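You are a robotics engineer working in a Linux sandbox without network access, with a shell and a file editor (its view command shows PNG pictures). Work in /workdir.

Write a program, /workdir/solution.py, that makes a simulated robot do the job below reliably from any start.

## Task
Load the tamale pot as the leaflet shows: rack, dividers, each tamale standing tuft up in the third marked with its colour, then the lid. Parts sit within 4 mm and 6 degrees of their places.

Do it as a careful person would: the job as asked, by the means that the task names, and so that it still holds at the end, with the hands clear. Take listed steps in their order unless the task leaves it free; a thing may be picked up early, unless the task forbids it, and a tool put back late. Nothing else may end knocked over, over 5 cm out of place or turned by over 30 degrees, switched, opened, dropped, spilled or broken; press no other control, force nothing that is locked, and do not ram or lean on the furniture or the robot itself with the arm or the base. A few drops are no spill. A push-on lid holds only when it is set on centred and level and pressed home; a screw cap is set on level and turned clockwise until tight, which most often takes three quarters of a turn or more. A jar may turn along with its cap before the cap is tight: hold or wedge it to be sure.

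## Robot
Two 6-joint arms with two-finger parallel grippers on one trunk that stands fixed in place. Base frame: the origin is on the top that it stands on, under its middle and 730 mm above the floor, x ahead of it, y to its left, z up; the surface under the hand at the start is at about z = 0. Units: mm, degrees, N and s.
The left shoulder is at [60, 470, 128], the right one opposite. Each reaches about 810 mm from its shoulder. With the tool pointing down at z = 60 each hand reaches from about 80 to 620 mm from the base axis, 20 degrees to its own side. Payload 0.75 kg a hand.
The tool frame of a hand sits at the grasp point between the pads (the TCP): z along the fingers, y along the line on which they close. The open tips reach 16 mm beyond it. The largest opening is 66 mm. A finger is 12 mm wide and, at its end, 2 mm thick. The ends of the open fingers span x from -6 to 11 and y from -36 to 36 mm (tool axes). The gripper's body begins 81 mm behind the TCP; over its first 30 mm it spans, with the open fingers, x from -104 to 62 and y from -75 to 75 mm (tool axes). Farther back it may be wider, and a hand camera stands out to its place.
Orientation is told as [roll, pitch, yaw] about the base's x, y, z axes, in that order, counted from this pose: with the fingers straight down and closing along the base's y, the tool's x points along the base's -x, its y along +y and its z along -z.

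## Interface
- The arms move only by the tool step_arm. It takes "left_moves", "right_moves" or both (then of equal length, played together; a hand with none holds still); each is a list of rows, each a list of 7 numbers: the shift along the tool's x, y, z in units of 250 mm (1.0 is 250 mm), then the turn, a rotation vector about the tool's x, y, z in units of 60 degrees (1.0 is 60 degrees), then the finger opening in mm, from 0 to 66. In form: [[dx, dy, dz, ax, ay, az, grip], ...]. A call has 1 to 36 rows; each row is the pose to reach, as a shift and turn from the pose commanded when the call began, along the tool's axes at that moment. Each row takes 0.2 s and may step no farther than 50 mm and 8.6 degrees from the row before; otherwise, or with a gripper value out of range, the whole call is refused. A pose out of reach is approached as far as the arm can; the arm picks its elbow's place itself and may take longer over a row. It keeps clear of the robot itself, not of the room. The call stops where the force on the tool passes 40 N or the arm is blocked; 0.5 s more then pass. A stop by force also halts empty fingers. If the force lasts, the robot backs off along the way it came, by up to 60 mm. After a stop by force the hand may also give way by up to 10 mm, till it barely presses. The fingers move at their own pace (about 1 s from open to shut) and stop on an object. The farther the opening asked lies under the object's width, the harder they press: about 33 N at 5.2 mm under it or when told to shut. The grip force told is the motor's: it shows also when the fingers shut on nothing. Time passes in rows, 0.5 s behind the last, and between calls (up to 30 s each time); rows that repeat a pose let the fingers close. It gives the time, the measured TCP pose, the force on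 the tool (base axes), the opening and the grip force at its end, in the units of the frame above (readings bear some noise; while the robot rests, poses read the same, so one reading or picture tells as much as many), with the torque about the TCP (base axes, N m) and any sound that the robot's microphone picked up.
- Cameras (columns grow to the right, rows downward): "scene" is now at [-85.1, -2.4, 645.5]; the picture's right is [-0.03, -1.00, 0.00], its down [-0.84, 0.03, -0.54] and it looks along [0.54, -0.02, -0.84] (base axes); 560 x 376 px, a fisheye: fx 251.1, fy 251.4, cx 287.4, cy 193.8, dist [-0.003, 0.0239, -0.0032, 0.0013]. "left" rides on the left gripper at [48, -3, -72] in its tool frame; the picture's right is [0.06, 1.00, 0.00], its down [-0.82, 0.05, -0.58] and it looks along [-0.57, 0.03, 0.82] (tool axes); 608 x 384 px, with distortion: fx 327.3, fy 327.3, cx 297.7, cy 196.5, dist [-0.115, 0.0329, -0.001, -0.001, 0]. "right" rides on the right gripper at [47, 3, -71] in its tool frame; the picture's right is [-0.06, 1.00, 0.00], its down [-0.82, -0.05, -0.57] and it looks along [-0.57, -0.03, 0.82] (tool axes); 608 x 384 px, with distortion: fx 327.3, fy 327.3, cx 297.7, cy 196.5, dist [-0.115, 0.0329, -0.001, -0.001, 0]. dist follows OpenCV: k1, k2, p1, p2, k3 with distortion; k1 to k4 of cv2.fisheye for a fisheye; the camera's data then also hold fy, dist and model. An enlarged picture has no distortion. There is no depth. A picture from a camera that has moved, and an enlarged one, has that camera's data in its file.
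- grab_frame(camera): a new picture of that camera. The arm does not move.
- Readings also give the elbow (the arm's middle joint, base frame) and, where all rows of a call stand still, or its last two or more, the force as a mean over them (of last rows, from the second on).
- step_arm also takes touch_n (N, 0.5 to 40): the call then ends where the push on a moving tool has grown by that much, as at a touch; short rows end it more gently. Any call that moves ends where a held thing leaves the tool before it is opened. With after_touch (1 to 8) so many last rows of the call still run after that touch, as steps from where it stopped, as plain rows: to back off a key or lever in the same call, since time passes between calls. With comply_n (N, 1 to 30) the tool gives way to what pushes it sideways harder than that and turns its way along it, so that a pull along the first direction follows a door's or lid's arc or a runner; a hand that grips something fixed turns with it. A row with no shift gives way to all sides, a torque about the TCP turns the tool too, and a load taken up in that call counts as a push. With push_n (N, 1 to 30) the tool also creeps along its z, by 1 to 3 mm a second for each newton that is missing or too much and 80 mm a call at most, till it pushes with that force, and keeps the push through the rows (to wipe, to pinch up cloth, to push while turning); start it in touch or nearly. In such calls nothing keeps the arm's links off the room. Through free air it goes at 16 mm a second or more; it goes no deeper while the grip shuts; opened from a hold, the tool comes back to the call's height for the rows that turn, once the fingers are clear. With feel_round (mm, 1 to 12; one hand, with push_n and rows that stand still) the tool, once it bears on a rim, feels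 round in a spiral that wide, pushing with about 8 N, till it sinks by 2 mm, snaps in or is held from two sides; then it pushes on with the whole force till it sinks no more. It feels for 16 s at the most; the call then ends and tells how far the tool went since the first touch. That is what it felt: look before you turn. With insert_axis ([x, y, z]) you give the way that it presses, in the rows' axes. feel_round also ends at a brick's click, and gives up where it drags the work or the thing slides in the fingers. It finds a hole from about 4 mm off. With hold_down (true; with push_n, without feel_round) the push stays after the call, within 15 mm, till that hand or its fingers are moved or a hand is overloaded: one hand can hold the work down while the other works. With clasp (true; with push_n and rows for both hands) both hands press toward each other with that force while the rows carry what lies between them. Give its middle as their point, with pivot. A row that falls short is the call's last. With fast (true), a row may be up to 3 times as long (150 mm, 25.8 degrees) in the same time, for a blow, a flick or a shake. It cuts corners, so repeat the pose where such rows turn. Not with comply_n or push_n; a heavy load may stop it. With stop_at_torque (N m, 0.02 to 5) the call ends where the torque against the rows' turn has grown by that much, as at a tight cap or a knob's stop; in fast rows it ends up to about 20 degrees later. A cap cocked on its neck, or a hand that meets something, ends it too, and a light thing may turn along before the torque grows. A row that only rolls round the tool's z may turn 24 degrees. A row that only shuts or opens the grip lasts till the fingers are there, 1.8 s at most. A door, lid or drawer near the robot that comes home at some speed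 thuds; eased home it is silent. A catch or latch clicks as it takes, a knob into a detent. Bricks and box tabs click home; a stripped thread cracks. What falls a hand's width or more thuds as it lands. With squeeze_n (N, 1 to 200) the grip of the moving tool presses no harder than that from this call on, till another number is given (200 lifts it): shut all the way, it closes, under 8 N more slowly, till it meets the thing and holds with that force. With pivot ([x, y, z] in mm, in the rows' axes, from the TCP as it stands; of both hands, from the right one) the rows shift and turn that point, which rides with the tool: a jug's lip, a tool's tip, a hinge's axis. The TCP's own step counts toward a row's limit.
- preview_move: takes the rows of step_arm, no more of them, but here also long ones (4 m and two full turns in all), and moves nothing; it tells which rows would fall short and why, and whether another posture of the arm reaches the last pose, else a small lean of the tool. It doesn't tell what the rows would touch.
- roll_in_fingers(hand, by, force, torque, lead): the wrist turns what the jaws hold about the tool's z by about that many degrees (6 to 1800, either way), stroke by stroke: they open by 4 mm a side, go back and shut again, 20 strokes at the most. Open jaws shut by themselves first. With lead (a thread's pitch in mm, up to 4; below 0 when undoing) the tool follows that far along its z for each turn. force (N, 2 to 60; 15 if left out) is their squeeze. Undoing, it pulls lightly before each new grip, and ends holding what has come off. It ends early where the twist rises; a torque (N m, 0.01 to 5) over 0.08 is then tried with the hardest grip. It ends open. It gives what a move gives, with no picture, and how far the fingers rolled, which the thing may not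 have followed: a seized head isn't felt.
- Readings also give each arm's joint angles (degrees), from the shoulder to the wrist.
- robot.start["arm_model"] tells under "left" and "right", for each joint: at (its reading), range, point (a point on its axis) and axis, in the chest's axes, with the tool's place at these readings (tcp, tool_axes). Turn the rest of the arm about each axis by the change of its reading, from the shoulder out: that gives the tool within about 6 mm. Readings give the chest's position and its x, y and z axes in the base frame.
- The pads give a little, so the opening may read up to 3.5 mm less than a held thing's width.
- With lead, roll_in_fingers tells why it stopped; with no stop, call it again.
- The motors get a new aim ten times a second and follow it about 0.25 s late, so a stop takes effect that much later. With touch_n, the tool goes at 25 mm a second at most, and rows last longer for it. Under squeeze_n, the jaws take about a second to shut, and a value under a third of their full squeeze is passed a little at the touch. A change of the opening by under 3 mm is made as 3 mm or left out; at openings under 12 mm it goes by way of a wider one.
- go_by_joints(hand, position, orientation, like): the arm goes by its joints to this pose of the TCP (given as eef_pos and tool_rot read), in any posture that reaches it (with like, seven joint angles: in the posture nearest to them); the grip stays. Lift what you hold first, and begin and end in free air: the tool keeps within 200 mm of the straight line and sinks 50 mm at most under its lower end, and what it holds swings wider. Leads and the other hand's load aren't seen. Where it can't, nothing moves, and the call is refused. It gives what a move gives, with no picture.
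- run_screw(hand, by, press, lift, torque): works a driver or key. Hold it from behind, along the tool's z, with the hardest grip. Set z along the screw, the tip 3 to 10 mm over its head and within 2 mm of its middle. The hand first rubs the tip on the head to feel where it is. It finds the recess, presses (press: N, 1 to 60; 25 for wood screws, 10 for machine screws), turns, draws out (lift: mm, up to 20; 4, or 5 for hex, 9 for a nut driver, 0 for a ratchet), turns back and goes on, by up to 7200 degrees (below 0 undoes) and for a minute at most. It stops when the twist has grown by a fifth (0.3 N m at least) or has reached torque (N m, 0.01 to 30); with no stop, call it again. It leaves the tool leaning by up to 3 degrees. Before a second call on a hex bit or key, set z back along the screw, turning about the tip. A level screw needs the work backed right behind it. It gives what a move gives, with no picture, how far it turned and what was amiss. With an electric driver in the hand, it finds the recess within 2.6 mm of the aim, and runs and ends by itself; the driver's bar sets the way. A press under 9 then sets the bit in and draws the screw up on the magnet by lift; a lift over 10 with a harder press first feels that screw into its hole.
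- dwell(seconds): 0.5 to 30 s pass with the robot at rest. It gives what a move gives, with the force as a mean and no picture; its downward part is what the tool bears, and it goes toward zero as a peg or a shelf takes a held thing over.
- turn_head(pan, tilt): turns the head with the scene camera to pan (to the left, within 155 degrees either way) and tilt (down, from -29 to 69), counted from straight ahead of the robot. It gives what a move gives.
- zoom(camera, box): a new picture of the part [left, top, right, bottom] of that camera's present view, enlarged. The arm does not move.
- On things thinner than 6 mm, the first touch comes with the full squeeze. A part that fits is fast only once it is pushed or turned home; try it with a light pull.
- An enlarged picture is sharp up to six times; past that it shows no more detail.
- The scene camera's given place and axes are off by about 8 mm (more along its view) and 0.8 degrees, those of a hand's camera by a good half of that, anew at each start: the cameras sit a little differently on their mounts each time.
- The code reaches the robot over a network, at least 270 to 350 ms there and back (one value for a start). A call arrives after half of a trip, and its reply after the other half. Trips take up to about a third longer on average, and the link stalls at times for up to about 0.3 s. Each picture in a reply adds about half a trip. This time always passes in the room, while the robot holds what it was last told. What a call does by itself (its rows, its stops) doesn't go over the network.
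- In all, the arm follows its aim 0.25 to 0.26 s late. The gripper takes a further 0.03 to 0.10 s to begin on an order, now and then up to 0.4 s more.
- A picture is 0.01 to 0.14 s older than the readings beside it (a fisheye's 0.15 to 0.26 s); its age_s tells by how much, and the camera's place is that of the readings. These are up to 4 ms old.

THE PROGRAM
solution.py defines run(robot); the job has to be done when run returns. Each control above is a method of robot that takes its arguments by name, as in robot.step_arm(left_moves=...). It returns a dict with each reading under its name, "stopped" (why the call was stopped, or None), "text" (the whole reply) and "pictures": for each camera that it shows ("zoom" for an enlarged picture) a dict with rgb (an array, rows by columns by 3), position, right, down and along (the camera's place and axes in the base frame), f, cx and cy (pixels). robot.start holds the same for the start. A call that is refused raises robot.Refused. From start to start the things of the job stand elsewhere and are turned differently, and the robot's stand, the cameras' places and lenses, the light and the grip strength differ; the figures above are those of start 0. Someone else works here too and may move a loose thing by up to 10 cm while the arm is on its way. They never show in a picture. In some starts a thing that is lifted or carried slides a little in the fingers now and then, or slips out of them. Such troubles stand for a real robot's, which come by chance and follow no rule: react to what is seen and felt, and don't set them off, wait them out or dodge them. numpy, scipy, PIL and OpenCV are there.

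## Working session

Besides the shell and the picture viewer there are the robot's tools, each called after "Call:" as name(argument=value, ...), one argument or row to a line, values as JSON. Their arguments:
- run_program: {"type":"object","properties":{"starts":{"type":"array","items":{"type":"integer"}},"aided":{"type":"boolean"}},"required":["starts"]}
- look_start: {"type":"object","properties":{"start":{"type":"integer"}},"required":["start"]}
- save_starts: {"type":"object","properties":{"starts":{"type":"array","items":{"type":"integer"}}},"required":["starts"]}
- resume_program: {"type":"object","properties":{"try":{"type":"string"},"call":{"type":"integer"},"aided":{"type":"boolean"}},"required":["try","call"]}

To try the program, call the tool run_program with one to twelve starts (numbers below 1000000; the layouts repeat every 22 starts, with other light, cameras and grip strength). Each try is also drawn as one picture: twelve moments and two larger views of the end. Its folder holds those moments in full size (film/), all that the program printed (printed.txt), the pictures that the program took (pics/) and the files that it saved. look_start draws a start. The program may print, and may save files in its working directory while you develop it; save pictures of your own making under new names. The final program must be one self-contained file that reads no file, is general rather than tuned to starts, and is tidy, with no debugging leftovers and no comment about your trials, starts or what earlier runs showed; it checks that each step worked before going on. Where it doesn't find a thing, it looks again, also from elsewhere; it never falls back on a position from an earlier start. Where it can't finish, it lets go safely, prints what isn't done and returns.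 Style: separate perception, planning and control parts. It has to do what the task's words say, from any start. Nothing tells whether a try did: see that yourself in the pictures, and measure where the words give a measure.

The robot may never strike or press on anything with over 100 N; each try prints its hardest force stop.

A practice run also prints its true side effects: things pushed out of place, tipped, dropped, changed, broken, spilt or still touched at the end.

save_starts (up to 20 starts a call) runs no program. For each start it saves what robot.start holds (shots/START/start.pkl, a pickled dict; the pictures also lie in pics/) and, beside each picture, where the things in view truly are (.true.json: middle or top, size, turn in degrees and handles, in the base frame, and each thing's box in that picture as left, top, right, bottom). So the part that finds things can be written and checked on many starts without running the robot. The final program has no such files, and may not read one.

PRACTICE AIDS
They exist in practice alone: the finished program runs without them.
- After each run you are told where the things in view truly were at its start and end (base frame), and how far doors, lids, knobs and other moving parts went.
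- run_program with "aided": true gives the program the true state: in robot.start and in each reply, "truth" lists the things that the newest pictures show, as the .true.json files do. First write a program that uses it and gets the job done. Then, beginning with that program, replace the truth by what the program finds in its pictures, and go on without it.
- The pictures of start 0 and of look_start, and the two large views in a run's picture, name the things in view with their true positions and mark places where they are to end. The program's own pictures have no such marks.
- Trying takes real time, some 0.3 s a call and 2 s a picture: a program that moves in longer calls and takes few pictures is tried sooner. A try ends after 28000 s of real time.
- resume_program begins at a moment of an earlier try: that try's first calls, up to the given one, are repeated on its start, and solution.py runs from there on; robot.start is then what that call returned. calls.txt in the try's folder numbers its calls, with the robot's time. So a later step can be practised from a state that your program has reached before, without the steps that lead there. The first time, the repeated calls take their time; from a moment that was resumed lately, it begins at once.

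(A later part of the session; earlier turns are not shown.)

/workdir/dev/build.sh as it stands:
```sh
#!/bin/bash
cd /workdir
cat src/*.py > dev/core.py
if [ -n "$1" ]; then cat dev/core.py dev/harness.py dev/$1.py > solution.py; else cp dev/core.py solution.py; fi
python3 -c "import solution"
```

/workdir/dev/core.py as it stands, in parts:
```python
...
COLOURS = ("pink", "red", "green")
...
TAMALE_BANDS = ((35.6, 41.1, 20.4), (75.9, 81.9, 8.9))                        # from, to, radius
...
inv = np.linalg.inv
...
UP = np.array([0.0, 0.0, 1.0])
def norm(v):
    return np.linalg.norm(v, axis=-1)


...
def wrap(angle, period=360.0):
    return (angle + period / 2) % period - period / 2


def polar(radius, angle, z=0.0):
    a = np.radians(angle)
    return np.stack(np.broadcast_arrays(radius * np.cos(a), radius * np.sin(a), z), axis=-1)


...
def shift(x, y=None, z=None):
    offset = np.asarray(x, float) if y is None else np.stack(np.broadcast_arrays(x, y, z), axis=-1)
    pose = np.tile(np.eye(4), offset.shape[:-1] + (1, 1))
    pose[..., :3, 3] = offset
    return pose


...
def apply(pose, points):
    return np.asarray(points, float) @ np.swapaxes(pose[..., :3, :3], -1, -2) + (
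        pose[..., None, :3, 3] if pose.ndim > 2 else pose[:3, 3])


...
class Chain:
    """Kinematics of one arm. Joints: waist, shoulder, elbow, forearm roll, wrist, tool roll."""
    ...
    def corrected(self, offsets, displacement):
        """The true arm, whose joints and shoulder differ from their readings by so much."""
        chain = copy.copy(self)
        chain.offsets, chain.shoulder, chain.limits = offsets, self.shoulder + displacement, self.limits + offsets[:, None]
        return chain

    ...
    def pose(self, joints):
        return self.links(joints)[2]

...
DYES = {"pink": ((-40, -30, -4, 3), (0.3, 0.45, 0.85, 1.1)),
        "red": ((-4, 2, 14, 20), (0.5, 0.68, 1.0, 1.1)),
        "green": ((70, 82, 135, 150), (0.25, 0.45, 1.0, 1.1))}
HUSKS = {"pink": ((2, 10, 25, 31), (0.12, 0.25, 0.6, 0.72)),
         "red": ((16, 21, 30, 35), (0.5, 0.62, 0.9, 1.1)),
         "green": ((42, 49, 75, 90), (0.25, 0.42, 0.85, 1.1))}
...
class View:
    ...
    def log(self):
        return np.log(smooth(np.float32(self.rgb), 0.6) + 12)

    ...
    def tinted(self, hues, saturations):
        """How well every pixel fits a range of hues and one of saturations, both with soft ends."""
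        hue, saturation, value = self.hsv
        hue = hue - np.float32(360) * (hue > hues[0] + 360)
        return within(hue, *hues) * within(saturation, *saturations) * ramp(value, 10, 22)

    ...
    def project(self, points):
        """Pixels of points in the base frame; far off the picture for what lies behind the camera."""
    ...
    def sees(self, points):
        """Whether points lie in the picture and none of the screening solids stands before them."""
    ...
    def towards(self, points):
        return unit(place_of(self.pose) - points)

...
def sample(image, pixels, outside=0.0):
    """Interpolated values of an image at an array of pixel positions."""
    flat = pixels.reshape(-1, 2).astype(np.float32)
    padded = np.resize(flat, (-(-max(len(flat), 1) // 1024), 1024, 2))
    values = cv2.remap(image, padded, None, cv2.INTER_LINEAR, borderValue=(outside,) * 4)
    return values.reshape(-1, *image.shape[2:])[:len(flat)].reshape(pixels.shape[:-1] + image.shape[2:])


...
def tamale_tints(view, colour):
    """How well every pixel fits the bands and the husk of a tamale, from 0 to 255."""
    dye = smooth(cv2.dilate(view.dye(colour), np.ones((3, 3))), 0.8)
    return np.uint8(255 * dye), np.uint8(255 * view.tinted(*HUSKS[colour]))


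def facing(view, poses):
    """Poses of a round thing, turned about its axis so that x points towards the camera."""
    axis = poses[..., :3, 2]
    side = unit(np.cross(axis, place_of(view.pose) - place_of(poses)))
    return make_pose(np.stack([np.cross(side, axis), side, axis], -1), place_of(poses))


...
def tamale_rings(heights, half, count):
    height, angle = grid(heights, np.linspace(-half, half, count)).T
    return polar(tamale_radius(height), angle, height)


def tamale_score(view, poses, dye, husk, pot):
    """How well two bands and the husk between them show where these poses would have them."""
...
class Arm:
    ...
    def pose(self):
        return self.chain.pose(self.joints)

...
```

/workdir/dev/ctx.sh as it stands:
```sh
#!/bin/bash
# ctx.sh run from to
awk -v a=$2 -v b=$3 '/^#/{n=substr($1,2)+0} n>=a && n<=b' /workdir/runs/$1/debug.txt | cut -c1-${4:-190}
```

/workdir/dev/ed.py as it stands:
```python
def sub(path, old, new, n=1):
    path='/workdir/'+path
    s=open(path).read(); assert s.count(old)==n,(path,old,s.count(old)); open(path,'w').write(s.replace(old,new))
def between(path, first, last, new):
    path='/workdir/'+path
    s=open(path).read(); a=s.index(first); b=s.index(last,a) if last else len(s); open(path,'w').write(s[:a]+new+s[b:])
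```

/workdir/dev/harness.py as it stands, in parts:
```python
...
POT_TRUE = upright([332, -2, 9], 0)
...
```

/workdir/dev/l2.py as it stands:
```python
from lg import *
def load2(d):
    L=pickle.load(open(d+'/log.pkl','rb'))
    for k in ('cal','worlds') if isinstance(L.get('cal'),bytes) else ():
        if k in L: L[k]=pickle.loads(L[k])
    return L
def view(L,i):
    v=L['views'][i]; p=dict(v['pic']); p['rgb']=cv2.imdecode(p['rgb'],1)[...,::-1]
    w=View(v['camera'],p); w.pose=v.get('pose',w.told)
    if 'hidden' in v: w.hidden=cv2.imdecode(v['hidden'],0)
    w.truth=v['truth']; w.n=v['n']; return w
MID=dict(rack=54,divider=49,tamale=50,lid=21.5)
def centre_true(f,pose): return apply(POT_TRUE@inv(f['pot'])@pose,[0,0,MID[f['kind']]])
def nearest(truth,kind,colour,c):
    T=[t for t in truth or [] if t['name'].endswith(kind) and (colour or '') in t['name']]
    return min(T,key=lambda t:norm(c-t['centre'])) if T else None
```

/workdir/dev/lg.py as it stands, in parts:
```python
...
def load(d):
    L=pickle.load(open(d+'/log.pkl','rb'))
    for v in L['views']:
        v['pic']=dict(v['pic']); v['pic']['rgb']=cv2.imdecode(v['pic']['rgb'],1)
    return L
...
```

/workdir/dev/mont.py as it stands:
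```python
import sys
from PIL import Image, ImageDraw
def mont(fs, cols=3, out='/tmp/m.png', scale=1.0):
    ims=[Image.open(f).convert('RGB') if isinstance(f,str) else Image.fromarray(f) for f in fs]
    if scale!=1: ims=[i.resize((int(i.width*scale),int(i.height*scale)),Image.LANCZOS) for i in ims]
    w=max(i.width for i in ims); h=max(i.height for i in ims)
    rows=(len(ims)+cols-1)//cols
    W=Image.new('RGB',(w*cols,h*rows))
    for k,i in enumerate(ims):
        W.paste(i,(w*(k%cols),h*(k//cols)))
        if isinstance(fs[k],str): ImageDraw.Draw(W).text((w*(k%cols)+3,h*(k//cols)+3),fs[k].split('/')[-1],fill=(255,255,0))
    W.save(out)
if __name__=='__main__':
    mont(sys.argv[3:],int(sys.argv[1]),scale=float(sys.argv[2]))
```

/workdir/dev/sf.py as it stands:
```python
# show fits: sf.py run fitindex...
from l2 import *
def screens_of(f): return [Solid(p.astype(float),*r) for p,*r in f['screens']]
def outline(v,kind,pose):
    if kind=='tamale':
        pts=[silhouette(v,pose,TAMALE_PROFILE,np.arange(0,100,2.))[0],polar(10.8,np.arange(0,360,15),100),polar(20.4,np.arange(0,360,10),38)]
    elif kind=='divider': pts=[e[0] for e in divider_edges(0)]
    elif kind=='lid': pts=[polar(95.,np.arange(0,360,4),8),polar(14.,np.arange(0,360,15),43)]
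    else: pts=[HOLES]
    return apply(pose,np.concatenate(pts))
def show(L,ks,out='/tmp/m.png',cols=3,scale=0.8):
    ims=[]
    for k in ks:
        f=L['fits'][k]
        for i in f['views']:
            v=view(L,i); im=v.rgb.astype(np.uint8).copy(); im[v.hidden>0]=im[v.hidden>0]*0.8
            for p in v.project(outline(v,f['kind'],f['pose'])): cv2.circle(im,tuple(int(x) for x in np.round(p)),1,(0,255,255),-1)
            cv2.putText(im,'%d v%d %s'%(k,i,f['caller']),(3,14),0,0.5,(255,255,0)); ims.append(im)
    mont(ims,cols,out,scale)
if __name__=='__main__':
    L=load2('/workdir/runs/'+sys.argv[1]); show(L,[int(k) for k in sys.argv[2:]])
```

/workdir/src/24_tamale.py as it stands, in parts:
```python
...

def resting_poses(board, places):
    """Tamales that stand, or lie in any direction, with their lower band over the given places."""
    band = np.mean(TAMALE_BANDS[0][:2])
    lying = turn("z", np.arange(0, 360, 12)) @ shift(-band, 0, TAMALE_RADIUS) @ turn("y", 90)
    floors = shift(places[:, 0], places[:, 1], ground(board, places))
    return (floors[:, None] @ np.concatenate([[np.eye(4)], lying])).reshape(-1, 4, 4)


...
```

View /tmp/m.png

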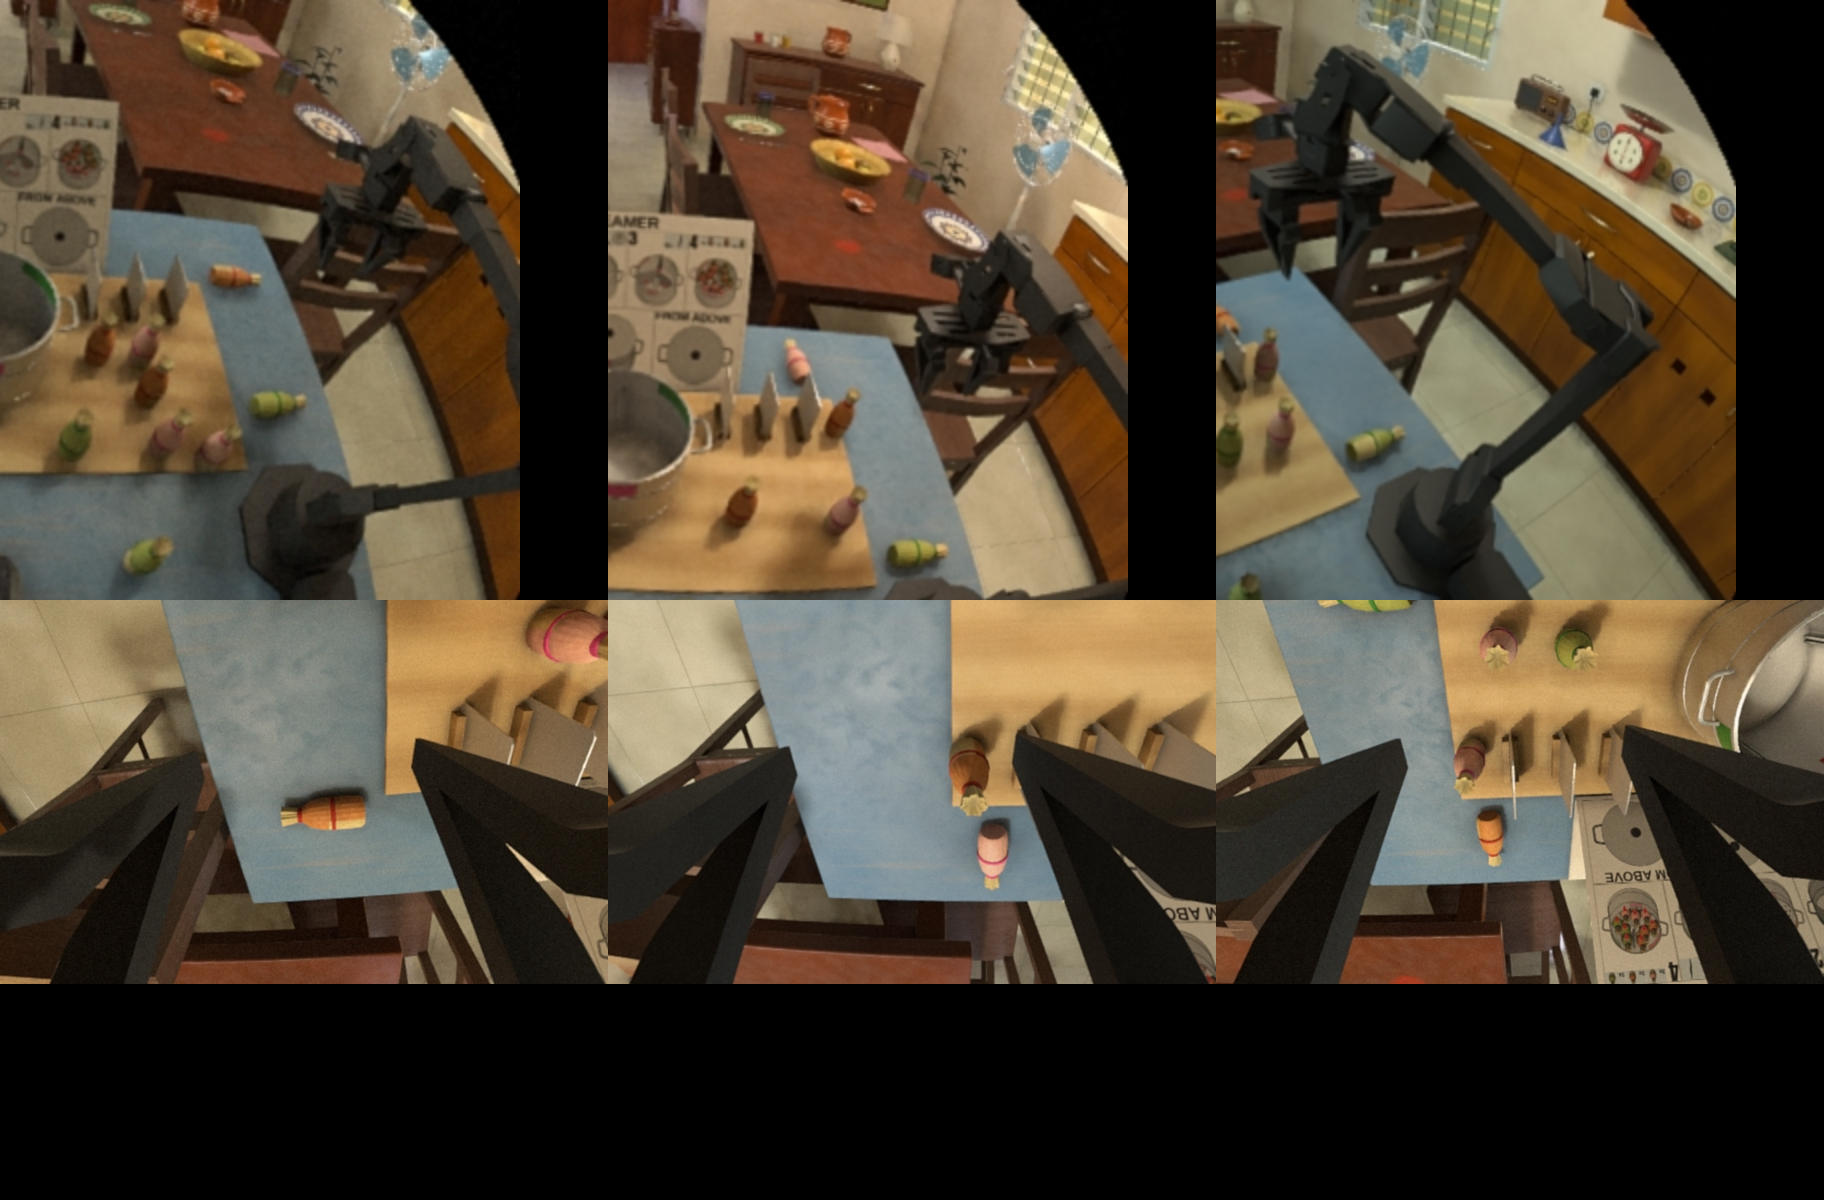

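```bash
cd /workdir/dev && export OMP_NUM_THREADS=1 && cat > t40.py <<'EOF'
from l2 import *
L=load2('/workdir/runs/019_start8')
i=[i for i,v in enumerate(L['views']) if v['kind']=='scene'][0]; v=view(L,i)
im=cv2.resize(v.rgb[20:220,360:560],None,fx=4,fy=4,interpolation=cv2.INTER_CUBIC)
f=cv2.imread('/workdir/runs/019_start8/film.png')[600:,643:][...,::-1]
print(f.shape)
mont([im,np.ascontiguousarray(f)],2)
EOF
python3 t40.py
```

```text
(400, 637, 3)
```

View /tmp/m.png

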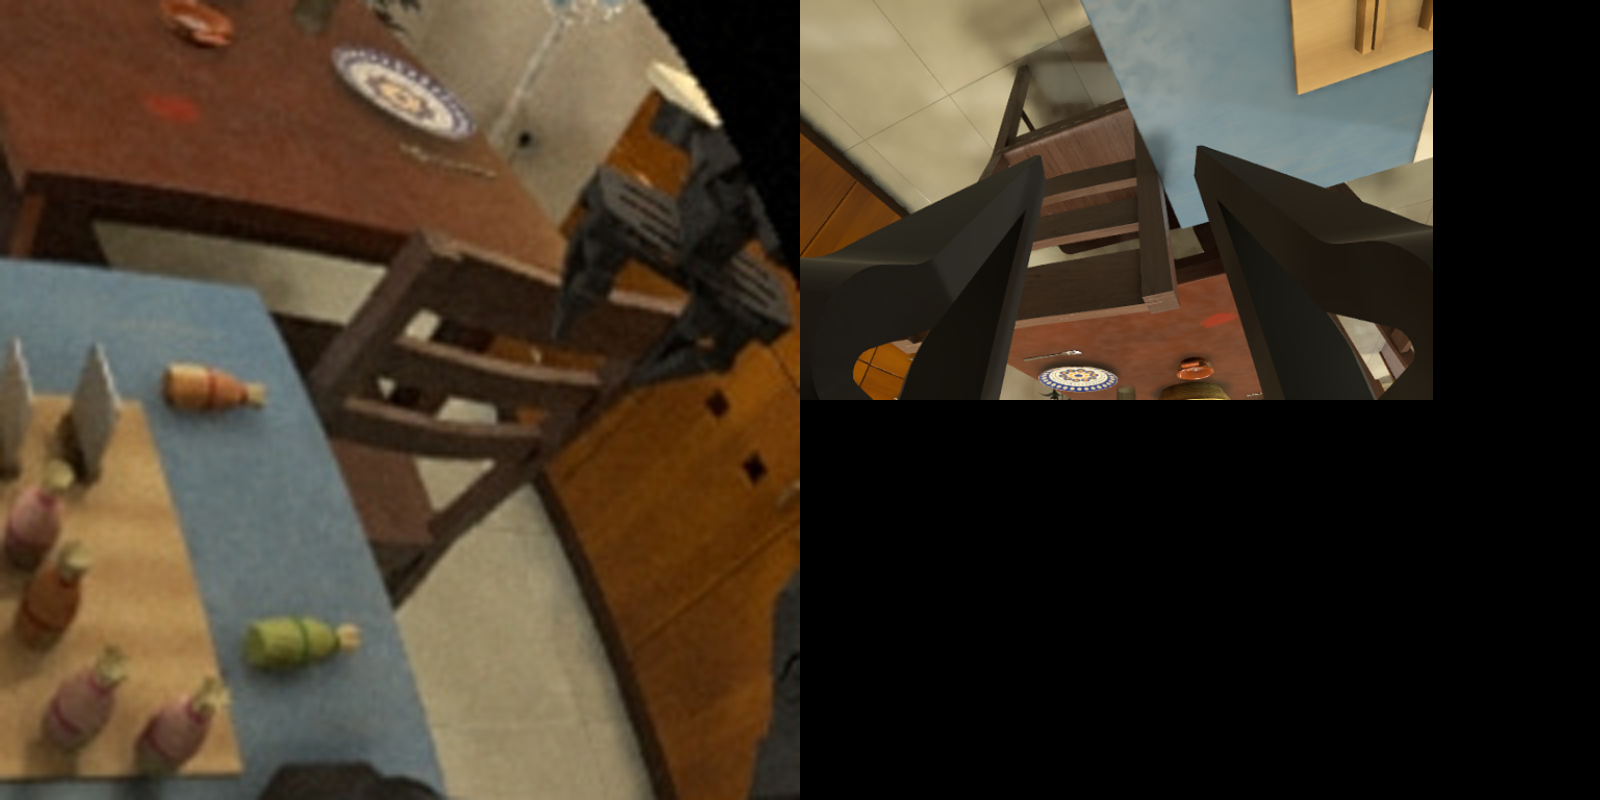

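```bash
cd /workdir/dev && export OMP_NUM_THREADS=1 && cat > t41.py <<'EOF'
from l2 import *
L=load2('/workdir/runs/019_start8')
i=[i for i,v in enumerate(L['views']) if v['kind']=='scene'][0]; sc=view(L,i)
j=[i for i,v in enumerate(L['views']) if v['camera']=='right' and 'tool' in v][-1]; h=view(L,j); mount=inv(L['views'][j]['tool'])@h.pose
s=L['start']; ch=Chain(s['arm_model']['right'],np.array(s['chest position'])); E=L['cal']['errors']['right']; tc=ch.corrected(E[6:12],E[12:])
m=[m for m in L['moves'] if m['hand']=='right'][-1]; h.pose=tc.pose(m['read']+tc.offsets)@mount
for name,a,b in (('post top',(445/4+360,248/4+20),(346,290)),('post at low slat',(345/4+360,402/4+20),(324,176)),('table corner',(258/4+360,290/4+20),(367,219))):
    r=least_squares(lambda p:np.r_[sc.project(p)-a,(h.project(p)-b)*0.5],[550,-650,200]); print(name,r.x,r.fun)
for z,px in ((270,(690,300)),(260,(690,300))):
    r=least_squares(lambda p:sc.project(np.r_[p,z])-(px[0]/4+360,px[1]/4+20),[550,-950]); print(r.x,z)
EOF
python3 t41.py
```

```text
post top [ 517.   -605.92  244.57] [ 0.85 -2.35 -0.19 -1.34]
post at low slat [ 554.65 -631.26   21.42] [-0.66 -4.29 -1.73 -2.82]
table corner [ 712.54 -597.54    3.45] [ 0.04 -0.66 -0.19 -0.52]
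[ 493.77 -905.95] 270
[ 510.03 -931.32] 260
```

```bash
cd /workdir/dev && ./ctx.sh 019_start6 362 402 | grep -v -E "examine"; echo; ./ctx.sh 019_start12 503 535 | grep -v -E "examine (div|pink|red|green)"; echo; ./ctx.sh 019_start9 186 196;  ./ctx.sh 019_start9 205 210; echo; ./ctx.sh 019_start13 396 406; ./ctx.sh 019_start13 434 452 | grep -v examine
```

```text
#362 541s   grip 28 {} width 27.7 force 0.1
#363 543s     straight z 161 miss [ 0.2 -0.6 -0.7] [-0.2  0.1 -0.1] w 27.7 F [ 1.6  1.6 -3.6]
#364 544s     straight z 202 miss [-0.2 -0.7  0.8] [-0.  -0.2 -0.1] w 44.7 F [ 0.7  0.9 -4. ]
#365 544s   fit45 check green tamale 50 0.69 x1 d [-1.8 -0.3 -0.6  0.2  0.6  0. ] true [352. -39.  89.] err [ 0.2  0.5 -2.3] tilt 0.6/0
#365 544s TAKE red tamale right  cost 8.6 lean 30 [ 364. -383.    9.] -> [390.  27.  37.]
#367 550s     travel right [ 328. -396.  169.] miss [ 0.2 -1.9  1.1] w 44.7
#368 550s   pot v136 157 0.98 [0.6 0.2 0.1]
#369 550s   fit46 take red tamale NONE 12 0.18 x1 d [-2.   2.6 -0.3 -0.  -0.1 -0. ] true [ 445. -379.   59.] err [-85.1  -4.   -0.2] tilt 0.2/0
#370 552s   grip 45 {} width 44.7 force 0.0
#371 553s     straight z 170 miss [-0.2 -0.8 -0.3] [-0.2  0.  -0.1] w 44.7 F [-2.7 -2.7 -3.3]
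#371 553s !! Setback: the red tamale is not where it was
#373 557s     travel right [ 300. -560.  340.] miss [-0.3  0.5 -1.4] w 44.7
#375 557s   pot v139 157 0.98 [0.2 0.  0.1]
#377 565s     travel right [332. -18. 225.] miss [ 0.4  0.5 -1.4] w 44.7
#380 570s     travel right [307. -51. 225.] miss [ 0.4  1.1 -0.4] w 44.7
#383 574s     travel right [310. -18. 225.] miss [ 0.2 -0.4 -0.6] w 44.7
#384 574s INSPECTED xxxxxxx...xxx. []
#386 589s     travel right [ 300. -560.  340.] miss [-0.7  1.2  0.8] w 44.7
#399 589s   fit57 confirm lid 74 0.94 x1 d [ 4.8  3.7  1.3  0.3 -0.4 -0. ] true [420. 290.  31.] err [-1.7 -0.9  0.8] tilt 0.5/0
#401 604s     travel right [ 377. -120.  225.] miss [-0.7  1.5  0.6] w 44.7

#503 776s     travel left [404. 293. 121.] miss [ 2.1  0.4 -0.1] w 53.8
#504 776s   pot v172 147 0.92 [ 0.2  0.4 -0.3]
#505 776s   fit76 take lid 26 0.96 x1 d [ 2.9  2.3 -2.1  0.1  0.2  0. ] true [420. 290.  31.] err [ 1.8 -0.3 -1.9] tilt 0.5/0
#506 779s     straight z 79 miss [-0.6 -1.   0.7] [-0.2 -0.1  0.1] w 53.8 F [ 0.4 -1.2  2.6]
#507 779s   fit77 take lid NONE 0 0.00 x1 d [ 0.  0.  0.  0. -0. -0.] true [371. 270.  31.] err [50.8 19.7 -1.9] tilt 0.5/0
#508 781s   grip 54 {} width 53.8 force 0.0
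#509 783s     straight z 121 miss [ 0.1 -1.5  0.1] [-0.   0.1  0.1] w 53.8 F [ 0.9  0.  -3.3]
#509 783s !! Setback: the lid is not where it was
#511 787s     travel left [300. 560. 340.] miss [ 0.7 -1.  -0.3] w 53.8
#513 787s   pot v176 148 0.93 [ 0.2  0.4 -0.3]
#513 787s   fit78 examine lid NONE 32 0.32 x1 d [ 3.9 -0.1  2.1 -0.8 -1.5  0. ] true [371. 270.  31.] err [ -34.9 -271.6  136.6] tilt 1.7/0
#515 795s     travel right [330. -31. 225.] miss [-0.9  1.8 -0.7] w 45.4
#518 800s     travel right [303. -53. 225.] miss [ 0.8  0.  -1. ] w 45.4
#521 805s     travel right [318. -16. 225.] miss [-0.6 -0.6 -0.6] w 45.4
#522 805s INSPECTED xxxxxxxxxxxxx. []
#524 814s     travel right [ 300. -560.  340.] miss [-0.7 -0.7 -2.1] w 45.4

#186 278s     straight z 224 miss [-0.2 -0.3 -1.4] [ 0.   0.1 -0.3] w 0.8 F [5.  9.5 2.2]
#187 278s   slid? False v72 3 0.60 true [310. -43. 175.] err [-1.9  0.8  0. ] tilt 0.1/2 dyaw 1.4
#188 280s     straight z 208 miss [-0.8 -0.  -0.9] [-0.1  0.1  0.3] w 0.8 F [4.6 9.5 2.7]
#189 280s   slid? False v73 4 0.80 true [309. -42. 160.] err [-1.4 -0.1 -0.4] tilt 0.1/2 dyaw 1.0
#190 283s     straight z 132 miss [0.  1.4 4.5] [ 0.3 -0.3  0.2] w 0.8 F [ 0.8  1.9 12.4]
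#191 284s   grip 10 {} width 9.7 force 0.1
#192 286s     straight z 160 miss [-0.4 -0.8 -0.3] [ 0.1 -0.1  0. ] w 9.7 F [-0.1  1.3 -3.1]
#193 288s     straight z 201 miss [-0.3 -0.5  1.2] [-0.2  0.1 -0. ] w 25.6 F [ 0.1  0.7 -2.3]
#194 288s   fit20 check divider NONE 9 0.53 x1 d [ 0.   0.5 -0.  -0.1 -0.  -0. ] true [310. -40.  88.] err [-2.  -1.7 -1.5] tilt 0.1/0 dyaw 0.7
#194 288s !! Setback: the divider is not seen where it was put
#196 293s     travel right [ 300. -560.  340.] miss [ 0.5  1.7 -0.2] w 25.6
#206 311s     travel right [308. -11. 225.] miss [-0.9  0.   0.2] w 25.6
#207 311s   fit21 examine divider 78 0.89 x1 d [ 1.  -0.8  0.6 -1.8 -1.3 -0. ] true [380.  -1.  88.] err [ 0.2 -1.3 -1. ] tilt 2.3/0 dyaw -0.3
#207 311s   fit22 examine divider 68 0.72 x1 d [-1.6 -1.   0.5 -0.3  0.4  0.4] true [309.  41.  88.] err [ 1.6 -2.3 -1. ] tilt 0.5/0 dyaw 0.1
#207 311s   fit23 examine divider 102 0.89 x1 d [-1.9  0.6  1.3  0.3 -0.5 -0.7] true [310. -40.  88.] err [-0.1 -0.5 -0.2] tilt 0.6/0 dyaw -0.0
#207 311s INSPECTED xxxx.......... []
#209 318s     travel right [ 300. -560.  340.] miss [0.1 0.8 0.2] w 25.6

#396 614s     straight z 95 miss [-1.  -1.   0.1] [-0.2 -0.1 -0.1] w 62.9 F [ 0.8 -0.1 -4. ]
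#397 614s   fit52 check red tamale 86 0.97 x1 d [-2.  -0.3 -3.  -0.7  1.2 -0. ] true [ 447. -479.   19.] err [1.  1.4 2.4] tilt 91.2/90
#397 614s TAKE green tamale right  cost 6.9 lean 50 [ 230. -414.   19.] -> [ 330. -480.    0.]
#399 619s     travel right [ 239. -509.   77.] miss [ 0.9 -1.5  0.9] w 62.9
#400 619s   pot v145 149 0.93 [-0.  -0.   0.4]
#401 619s   fit53 take green tamale 83 0.90 x1 d [ 1.7  1.5  0.9  0.1  0.6 -0. ] true [ 229. -466.   19.] err [-0.2  0.3 -1.8] tilt 90.8/90
#402 622s     straight z 43 miss [ 0.5 -1.  -0.3] [-0.1  0.   0. ] w 62.9 F [ 0.4 -0.5  3.4]
#403 622s   fit54 take green tamale 83 0.90 x1 d [-0.7  0.  -0.   0.1  0.9 -0. ] true [ 229. -466.   19.] err [-0.   0.3 -1.2] tilt 91.6/90
   [call 404: right hand out of reach, approached as far as the arm can: row 3 (row 3: the arm would meet the robot's body; short by 4.0 mm and 0.0 degrees)]
#405 625s   grip 63 {} width 62.9 force 0.0
#406 628s     straight z 77 miss [-2.8  2.3 -2. ] [0.4 0.8 0.4] w 62.9 F [ 0.2  0.  -4.1]
#406 628s !! Setback: the right arm did not get through: out of reach
#434 659s   fit65 confirm lid 92 0.93 x1 d [ 8.6  3.6  1.3  0.3 -0.4 -0. ] true [420. 290.  31.] err [-2.5 -0.9  0.8] tilt 0.5/0
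#434 659s SURVEY lid [417 289  32]; red tamale [ 445 -477   20] lies; green tamale [ 228 -465   19] lies MISSING -
#434 659s TAKE red tamale right  cost 4.2 lean 45 [ 447. -427.   19.] -> [ 450. -480.    0.]
#436 674s     travel right [ 447. -525.   74.] miss [-0.2 -0.6 -0.8] w 62.9
#437 674s   pot v166 149 0.93 [ 0.1 -0.   0.4]
#438 674s   fit66 take red tamale 80 0.87 x1 d [ 1.2  3.   2.4 -0.5  0.1  0. ] true [ 447. -479.   19.] err [ 1.2 -0.8 -0.4] tilt 89.4/90
#439 678s     straight z 43 miss [ 0.2 -0.4 -0.1] [-0.  -0.1 -0.2] w 62.9 F [0.9 0.  2.2]
#440 678s   fit67 take red tamale 70 0.76 x1 d [ 1.2  0.4 -0.8  1.  -0.3 -0. ] true [ 447. -479.   19.] err [ 1.6 -0.  -1.5] tilt 89.1/90
#441 680s     straight z 22 miss [ 0.2 -0.5 -0.1] [ 0.  -0.1  0.3] w 62.9 F [ 1.4 -1.   2.7]
#442 683s   grip 0 {'squeeze_n': 6} width 36.3 force 4.6
#443 685s     straight z 56 miss [-0.7 -0.5 -0.3] [-0.3  0.1  0.1] w 36.3 F [-0.6  0.4 -5.8]
#445 690s     travel right [ 449. -477.   90.] miss [-0.7  1.2 -1.3] w 36.3
#447 690s   fit68 measure_load2 red tamale 61 0.69 x1 d [ 0.3  0.9 -1.8 -0.6 -0.8 -0. ] true [ 447. -477.   87.] err [ 1.5 -2.5 -0.1] tilt 0.8/2
#448 693s     straight z 66 miss [ 0.2  0.2 -0.6] [ 0.2  0.1 -0.2] w 36.3 F [ 0.9 -0.3  1.8]
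#449 693s   slid? False v171 51 0.74 true [ 447. -478.   65.] err [ 1.5 -2.3 -0.7] tilt 0.2/2
#450 695s     straight z 49 miss [0.6 0.6 1.8] [ 0. -0.  0.] w 36.3 F [1.  1.5 5.7]
#451 697s   grip 45 {} width 45.4 force 0.1
#452 699s     straight z 69 miss [-0.7  0.4  1.1] [-0.   0.1  0. ] w 45.4 F [ 0.1 -0.8 -4.8]
```

```bash
cd /workdir/dev && export OMP_NUM_THREADS=1 && grep SURVEY ../runs/019_start6/debug.txt | cut -c1-600; ./ctx.sh 019_start6 399 415 | grep -v SURV; cat > t42.py <<'EOF'
from l2 import *
import core
L=load2('/workdir/runs/019_start6')
W=L['worlds'][0][1]; n=L['worlds'][0][0]
idx=[i for i,v in enumerate(L['views']) if v['n']<=n]
first=max(i for i in idx if L['views'][i]['camera']!='scene')
tiles=[view(L,i) for i in range(first+1,first+13)]
F=W['pot']@inv(POT_TRUE); ims=[]
for c,p in (('red',(445,-379)),('pink',(363,-386)),('red',(363,-386))):
    P=(F@shift(*p,9))[None]
    print(c,p,np.array([tamale_score(v,P,*tamale_tints(v,c),W['pot'])[0] for v in tiles]))
v=tiles[8]; ims=[v.rgb]+[cv2.merge([*tamale_tints(v,c),0*v.hidden]) for c in ('red','pink')]
mont(ims,3)
EOF
python3 t42.py
```

```text
#76 109s SURVEY rack [177 282  58]; lid [418 289  32]; divider [ 446 -309   58]; divider [ 446 -239   58]; divider [ 446 -170   58]; pink tamale [ 199 -353   59]; pink tamale [182  51  59]; pink tamale [ 363 -385   59]; red tamale [  73 -273   19] lies; red tamale [ 445 -378   59]; red tamale [ 363 -385   59]; green tamale [ 248 -252   59]; green tamale [ 266 -375   59]; green tamale [ 33 -87  50] MISSING -
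#405 609s SURVEY lid [418 289  32]; red tamale [  73 -273   19] lies; red tamale [ 445 -378   59]; red tamale [466  86  59] MISSING -
#399 589s   fit57 confirm lid 74 0.94 x1 d [ 4.8  3.7  1.3  0.3 -0.4 -0. ] true [420. 290.  31.] err [-1.7 -0.9  0.8] tilt 0.5/0
#401 604s     travel right [ 377. -120.  225.] miss [-0.7  1.5  0.6] w 44.7
#404 609s     travel right [ 448. -154.  225.] miss [-0.6 -0.6 -1.4] w 44.7
#405 609s TAKE red tamale left  cost 5.8 lean 35 [463.  89.   9.] -> [390.  27.  38.]
#407 618s     travel right [ 300. -560.  340.] miss [-1.5 -1.   1. ] w 44.7
#409 623s     travel left [434. 124. 165.] miss [-0.7  0.6  0.8] w 44.7
#410 623s   pot v158 158 0.99 [0.5 0.2 0.1]
#411 623s   fit58 take red tamale 53 0.77 x1 d [ 0.1  2.5 -0.5  0.1  0.2 -0. ] true [467.  88.  59.] err [ 1.4 -0.5 -0.9] tilt 0.3/0
#412 626s     straight z 130 miss [ 0.5  0.2 -1.6] [ 0.2 -0.3  0.3] w 44.7 F [-2.9  4.7  0.5]
#413 626s   fit59 take red tamale 54 0.69 x1 d [ 0.  -0.  -0.3 -0.1  0.4 -0. ] true [467.  88.  59.] err [ 1.5 -0.5 -1.2] tilt 0.6/0
#414 628s     straight z 107 miss [ 0.7 -1.8  0.5] [-0.  -0.  -0.1] w 44.7 F [-4.4  4.4  0.3]
#415 630s     straight z 107 miss [-0.4  0.1 -0.1] [ 0.   0.1 -0.1] w 44.7 F [ 6.3 -5.3 -1.8]
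red (445, -379) [0.   0.   0.   0.   0.86 0.44 0.   0.   0.92 0.   0.   0.  ]
pink (363, -386) [0.24 0.   0.   0.   0.73 0.   0.   0.   0.78 0.   0.   0.  ]
red (363, -386) [0.29 0.   0.   0.   0.52 0.   0.   0.   0.48 0.   0.   0.  ]
```

View /tmp/m.png

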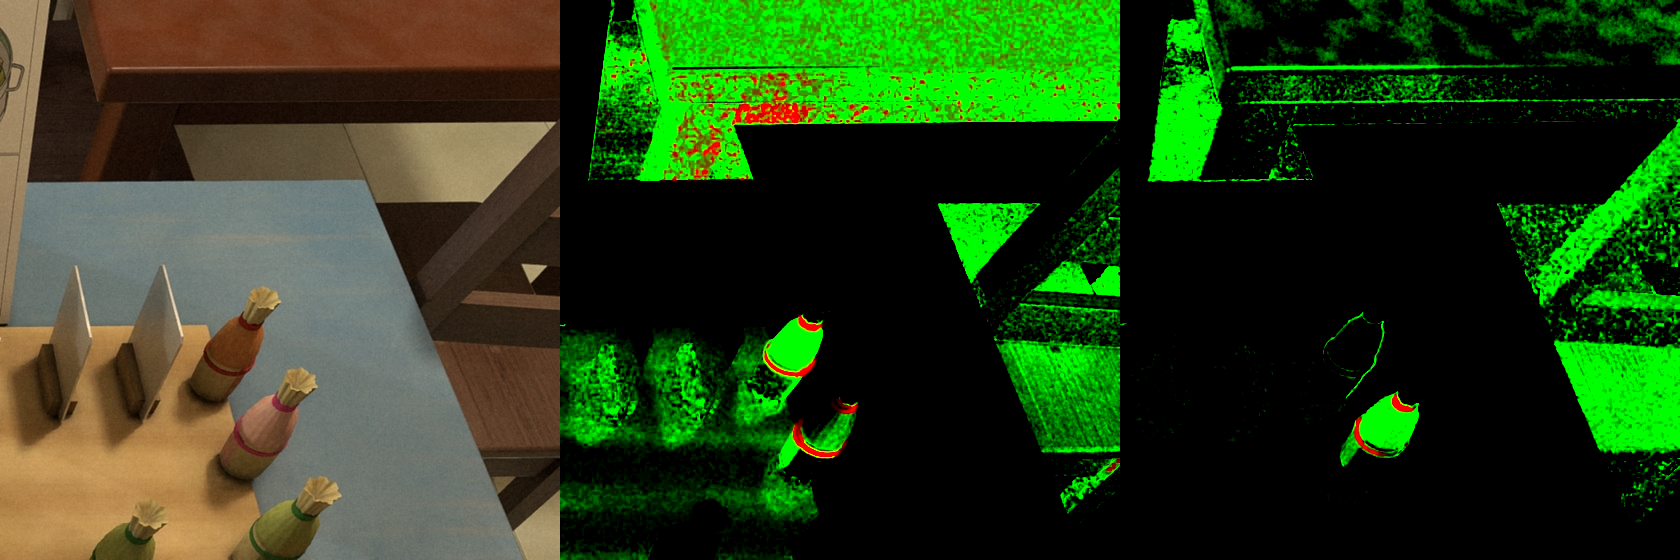

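```bash
cd /workdir/dev && export OMP_NUM_THREADS=1 && cat > t43.py <<'EOF'
from sf import *
import collections
rows=[]
for d in sorted(glob.glob('/workdir/runs/01[589]_start*/log.pkl')):
    L=load2(d[:-8]); run=d.split('/')[-2]
    items=[]
    n,W=L['worlds'][0]; idx=[i for i,v in enumerate(L['views']) if v['n']<=n]
    hands=[i for i in idx if L['views'][i]['camera']!='scene']; first=hands[15] if len(hands)>=16 else hands[-1]
    tiles=[view(L,i) for i in range(first+1,first+13)]
    for p in W['loose']:
        if p['kind']=='tamale':
            v=min(tiles,key=lambda v:norm(v.project(apply(p['pose'],50*UP))-280)); c=apply(POT_TRUE@inv(W['pot'])@p['pose'],50*UP)
            t=nearest(v.truth,'tamale',None,c)
            if t and norm(c-t['centre'])<10 and t['name'].startswith(p['colour']): items.append(('tile',v,p['pose'],p['colour'],W['pot']))
    for f in L['fits']:
        if f['kind']=='tamale' and f['ok'] and f['caller'] in ('take','examine'):
            for i in f['views']:
                v=view(L,i); v.screens=screens_of(f); items.append((f['caller'][:2]+('S' if v.camera=='scene' else 'H'),v,f['pose'],f['colour'],f['pot']))
    for where,v,pose,colour,pot in items:
        P=facing(v,pose); out=[]
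        for pts in (polar(20.4,np.linspace(-60,60,9),38.4),polar(8.9,np.linspace(-60,60,9),79),tamale_rings([50,58,66],55,5)):
            q=apply(P,pts); ok=v.sees(q)
            out.append(np.median(sample(np.float32(v.rgb),v.project(q[ok])),0) if ok.sum()>=5 else np.full(3,np.nan))
        rows.append((run,where,colour,np.array(out),float((v.towards(apply(pose,50*UP))*pose[:3,2]).sum())))
pickle.dump(rows,open('/tmp/col.pkl','wb'))
EOF
python3 t43.py; cat > t44.py <<'EOF'
from lg import *
rows=pickle.load(open('/tmp/col.pkl','rb'))
def hs(c):
    h=cv2.cvtColor(np.float32(c)[None]+1,cv2.COLOR_RGB2HSV)[0]; return wrap(h[:,0]-90)+90,h[:,1]
for where in ('tile','taH','exH','exS'):
  for k,part in enumerate(('waist','neck','husk')):
    for colour in COLOURS:
        C=np.array([r[3][k] for r in rows if r[1]==where and r[2]==colour]); C=C[np.isfinite(C[:,0])]
        if len(C)<3: continue
        h,s=hs(C); print('%-5s %-6s %-6s n%4d'%(where,part,colour,len(C)),'hue',np.percentile(h,[0,2,50,98,100]).round(),'sat',np.percentile(s,[0,2,50,98,100]))
EOF
python3 t44.py
```

```text
tile  waist  pink   n  51 hue [-18. -18.  -9.  -1.   0.] sat [0.46 0.48 0.65 0.71 0.72]
tile  waist  red    n  50 hue [ 7.  7. 10. 81. 85.] sat [0.13 0.13 0.82 0.9  0.9 ]
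tile  waist  green  n  50 hue [ 71.  84.  97. 108. 110.] sat [0.54 0.54 0.62 0.73 0.75]
tile  neck   pink   n  51 hue [-21. -20. -14.  -9.  -9.] sat [0.6  0.6  0.66 0.7  0.71]
tile  neck   red    n  50 hue [ 6.  6.  8. 41. 41.] sat [0.11 0.16 0.82 0.87 0.87]
tile  neck   green  n  50 hue [ 85.  89. 102. 112. 113.] sat [0.55 0.56 0.61 0.71 0.72]
tile  husk   pink   n  51 hue [17. 17. 21. 24. 24.] sat [0.37 0.37 0.46 0.55 0.56]
tile  husk   red    n  50 hue [  9.  24.  27.  41. 111.] sat [0.12 0.18 0.72 0.8  0.88]
tile  husk   green  n  50 hue [47. 47. 57. 68. 72.] sat [0.49 0.5  0.57 0.67 0.67]
taH   waist  pink   n  98 hue [-23. -22. -14.   8.   9.] sat [0.48 0.54 0.64 0.72 0.73]
taH   waist  red    n  34 hue [ 5.  5.  7. 20. 22.] sat [0.56 0.61 0.78 0.88 0.89]
taH   waist  green  n 120 hue [ 65.  70. 101. 108. 111.] sat [0.35 0.46 0.6  0.69 0.7 ]
taH   neck   pink   n 150 hue [-22. -22. -15.  -6.   2.] sat [0.52 0.62 0.67 0.72 0.74]
taH   neck   red    n 122 hue [ 4.  5.  7. 11. 12.] sat [0.7  0.74 0.82 0.89 0.89]
taH   neck   green  n 176 hue [ 71.  81. 101. 110. 112.] sat [0.52 0.55 0.63 0.71 0.74]
taH   husk   pink   n 154 hue [11. 15. 21. 25. 26.] sat [0.31 0.33 0.46 0.58 0.62]
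taH   husk   red    n 120 hue [23. 24. 27. 30. 31.] sat [0.62 0.64 0.71 0.79 0.82]
taH   husk   green  n 176 hue [46. 49. 56. 63. 70.] sat [0.5  0.52 0.57 0.66 0.69]
exH   waist  pink   n  25 hue [-14. -14. -11.  -4.   1.] sat [0.55 0.55 0.62 0.77 0.78]
exH   waist  red    n   6 hue [ 5.  5.  9. 14. 14.] sat [0.81 0.81 0.84 0.91 0.91]
exH   waist  green  n  52 hue [ 71.  73.  91. 105. 109.] sat [0.56 0.59 0.72 0.82 0.86]
exH   neck   pink   n 263 hue [-19. -16. -12.  33.  40.] sat [0.4  0.44 0.66 0.73 0.75]
exH   neck   red    n 363 hue [ 0.  4.  8. 13. 14.] sat [0.69 0.73 0.81 0.91 0.94]
exH   neck   green  n 182 hue [ 48.  83.  97. 111. 115.] sat [0.47 0.49 0.66 0.78 0.81]
exH   husk   pink   n 183 hue [13. 14. 19. 24. 27.] sat [0.4  0.43 0.52 0.65 0.7 ]
exH   husk   red    n 182 hue [12. 14. 26. 29. 32.] sat [0.66 0.67 0.75 0.89 0.94]
exH   husk   green  n 148 hue [45. 49. 57. 65. 67.] sat [0.45 0.45 0.64 0.8  0.9 ]
exS   neck   pink   n  35 hue [-16. -16. -13.  -9.  -7.] sat [0.75 0.75 0.77 0.82 0.82]
exS   neck   red    n 135 hue [ 1.  3.  7. 11. 11.] sat [0.72 0.76 0.87 0.93 0.94]
exS   neck   green  n 110 hue [ 88.  89. 100. 116. 126.] sat [0.45 0.51 0.68 0.76 0.77]
exS   husk   pink   n  30 hue [ 3.  6. 10. 15. 16.] sat [0.46 0.48 0.55 0.66 0.66]
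exS   husk   red    n  47 hue [13. 13. 19. 25. 25.] sat [0.77 0.8  0.89 0.93 0.94]
exS   husk   green  n  49 hue [48. 48. 54. 65. 65.] sat [0.62 0.62 0.68 0.77 0.85]
```

```bash
cd /workdir/dev && export OMP_NUM_THREADS=1 && python3 - <<'EOF'
from ed import *
sub('src/24_tamale.py','''def resting_poses(''','''def colour_votes(views, pose):
    """For each colour, how much of a tamale's bands and husk shows it."""
    bands = np.concatenate([polar(radius, np.linspace(-60, 60, count), (low + high) / 2)
                            for (low, high, radius), count in zip(TAMALE_BANDS, (5, 13))])
    votes = dict.fromkeys(COLOURS, 0.0)
    for view in views:
        for points, tints in ((bands, DYES), (tamale_rings([50, 58, 66], 55, 5), HUSKS)):
            points = apply(facing(view, pose), points)
            pixels = view.project(points[view.sees(points)])
            for colour in COLOURS:
                votes[colour] += sample(view.tinted(*tints[colour]), pixels).sum()
    return votes


def resting_poses(''')
EOF
./build.sh none; cat > t45.py <<'EOF'
from sf import *
import collections
S=collections.defaultdict(list)
for d in sorted(glob.glob('/workdir/runs/01[589]_start*/log.pkl')):
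    L=load2(d[:-8]); run=d.split('/')[-2]
    items=[]
    n,W=L['worlds'][0]; idx=[i for i,v in enumerate(L['views']) if v['n']<=n]
    hands=[i for i in idx if L['views'][i]['camera']!='scene']; first=hands[15] if len(hands)>=16 else hands[-1]
    tiles=[view(L,i) for i in range(first+1,first+13)]
    for p in W['loose']:
        if p['kind']=='tamale':
            v=min(tiles,key=lambda v:norm(v.project(apply(p['pose'],50*UP))-280)); c=apply(POT_TRUE@inv(W['pot'])@p['pose'],50*UP)
            t=nearest(v.truth,'tamale',None,c)
            if t and norm(c-t['centre'])<10: items.append(('tile',[v],p['pose'],t['name'].split()[0],-1))
    for k,f in enumerate(L['fits']):
        if f['kind']=='tamale' and f['ok']:
            vs=[view(L,i) for i in f['views']]
            for v in vs: v.screens=screens_of(f)
            items.append((f['caller'],vs,f['pose'],f['colour'],k))
    for where,vs,pose,colour,k in items:
        vt=colour_votes(vs,pose); own=vt.pop(colour); S[where].append((own,max(vt.values()),run,k,colour))
for w,A in S.items():
    A.sort(key=lambda a:(a[0]+1)/(a[1]+1)); print(w,len(A),[('%.1f/%.1f'%a[:2],*a[2:]) for a in A[:4]], 'own',np.percentile([a[0] for a in A],[0,2,50]))
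EOF
python3 t45.py
```

```text
tile 152 [('0.0/0.0', '019_start10', -1, 'red'), ('0.0/0.0', '019_start11', -1, 'red'), ('0.0/0.0', '019_start17', -1, 'red'), ('28.9/9.8', '019_start6', -1, 'pink')] own [ 0.   16.04 31.68]
take 452 [('16.9/17.5', '019_start8', 29, 'pink'), ('21.3/16.3', '019_start8', 30, 'pink'), ('20.3/7.5', '015_start0', 65, 'pink'), ('25.8/9.1', '015_start0', 66, 'pink')] own [ 8.   18.02 29.78]
measure_load2 207 [('26.4/5.4', '019_start7', 113, 'pink'), ('42.6/6.9', '019_start11', 55, 'red'), ('26.8/3.8', '019_start13', 51, 'red'), ('28.0/3.6', '019_start8', 57, 'pink')] own [15.01 24.87 50.68]
measure_load1 84 [('28.5/4.5', '015_start5', 52, 'red'), ('24.0/2.3', '015_start4', 108, 'pink'), ('25.7/1.7', '015_start0', 52, 'red'), ('26.0/1.4', '015_start1', 97, 'pink')] own [23.97 25.91 30.51]
has_slid1 192 [('28.1/4.2', '015_start5', 53, 'red'), ('30.1/4.4', '015_start5', 54, 'red'), ('29.6/3.4', '015_start5', 55, 'red'), ('30.3/3.2', '015_start5', 103, 'red')] own [15.   20.16 30.61]
check 198 [('3.4/0.4', '019_start9', 52, 'red'), ('2.5/0.0', '019_start6', 65, 'red'), ('19.9/4.9', '019_start8', 62, 'pink'), ('5.2/0.6', '015_start2', 148, 'pink')] own [ 2.49  5.1  21.85]
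examine 381 [('23.5/13.4', '019_start8', 105, 'pink'), ('22.7/11.4', '019_start8', 78, 'pink'), ('23.0/9.7', '019_start8', 67, 'pink'), ('23.8/7.2', '019_start13', 59, 'pink')] own [21.22 23.   52.8 ]
```

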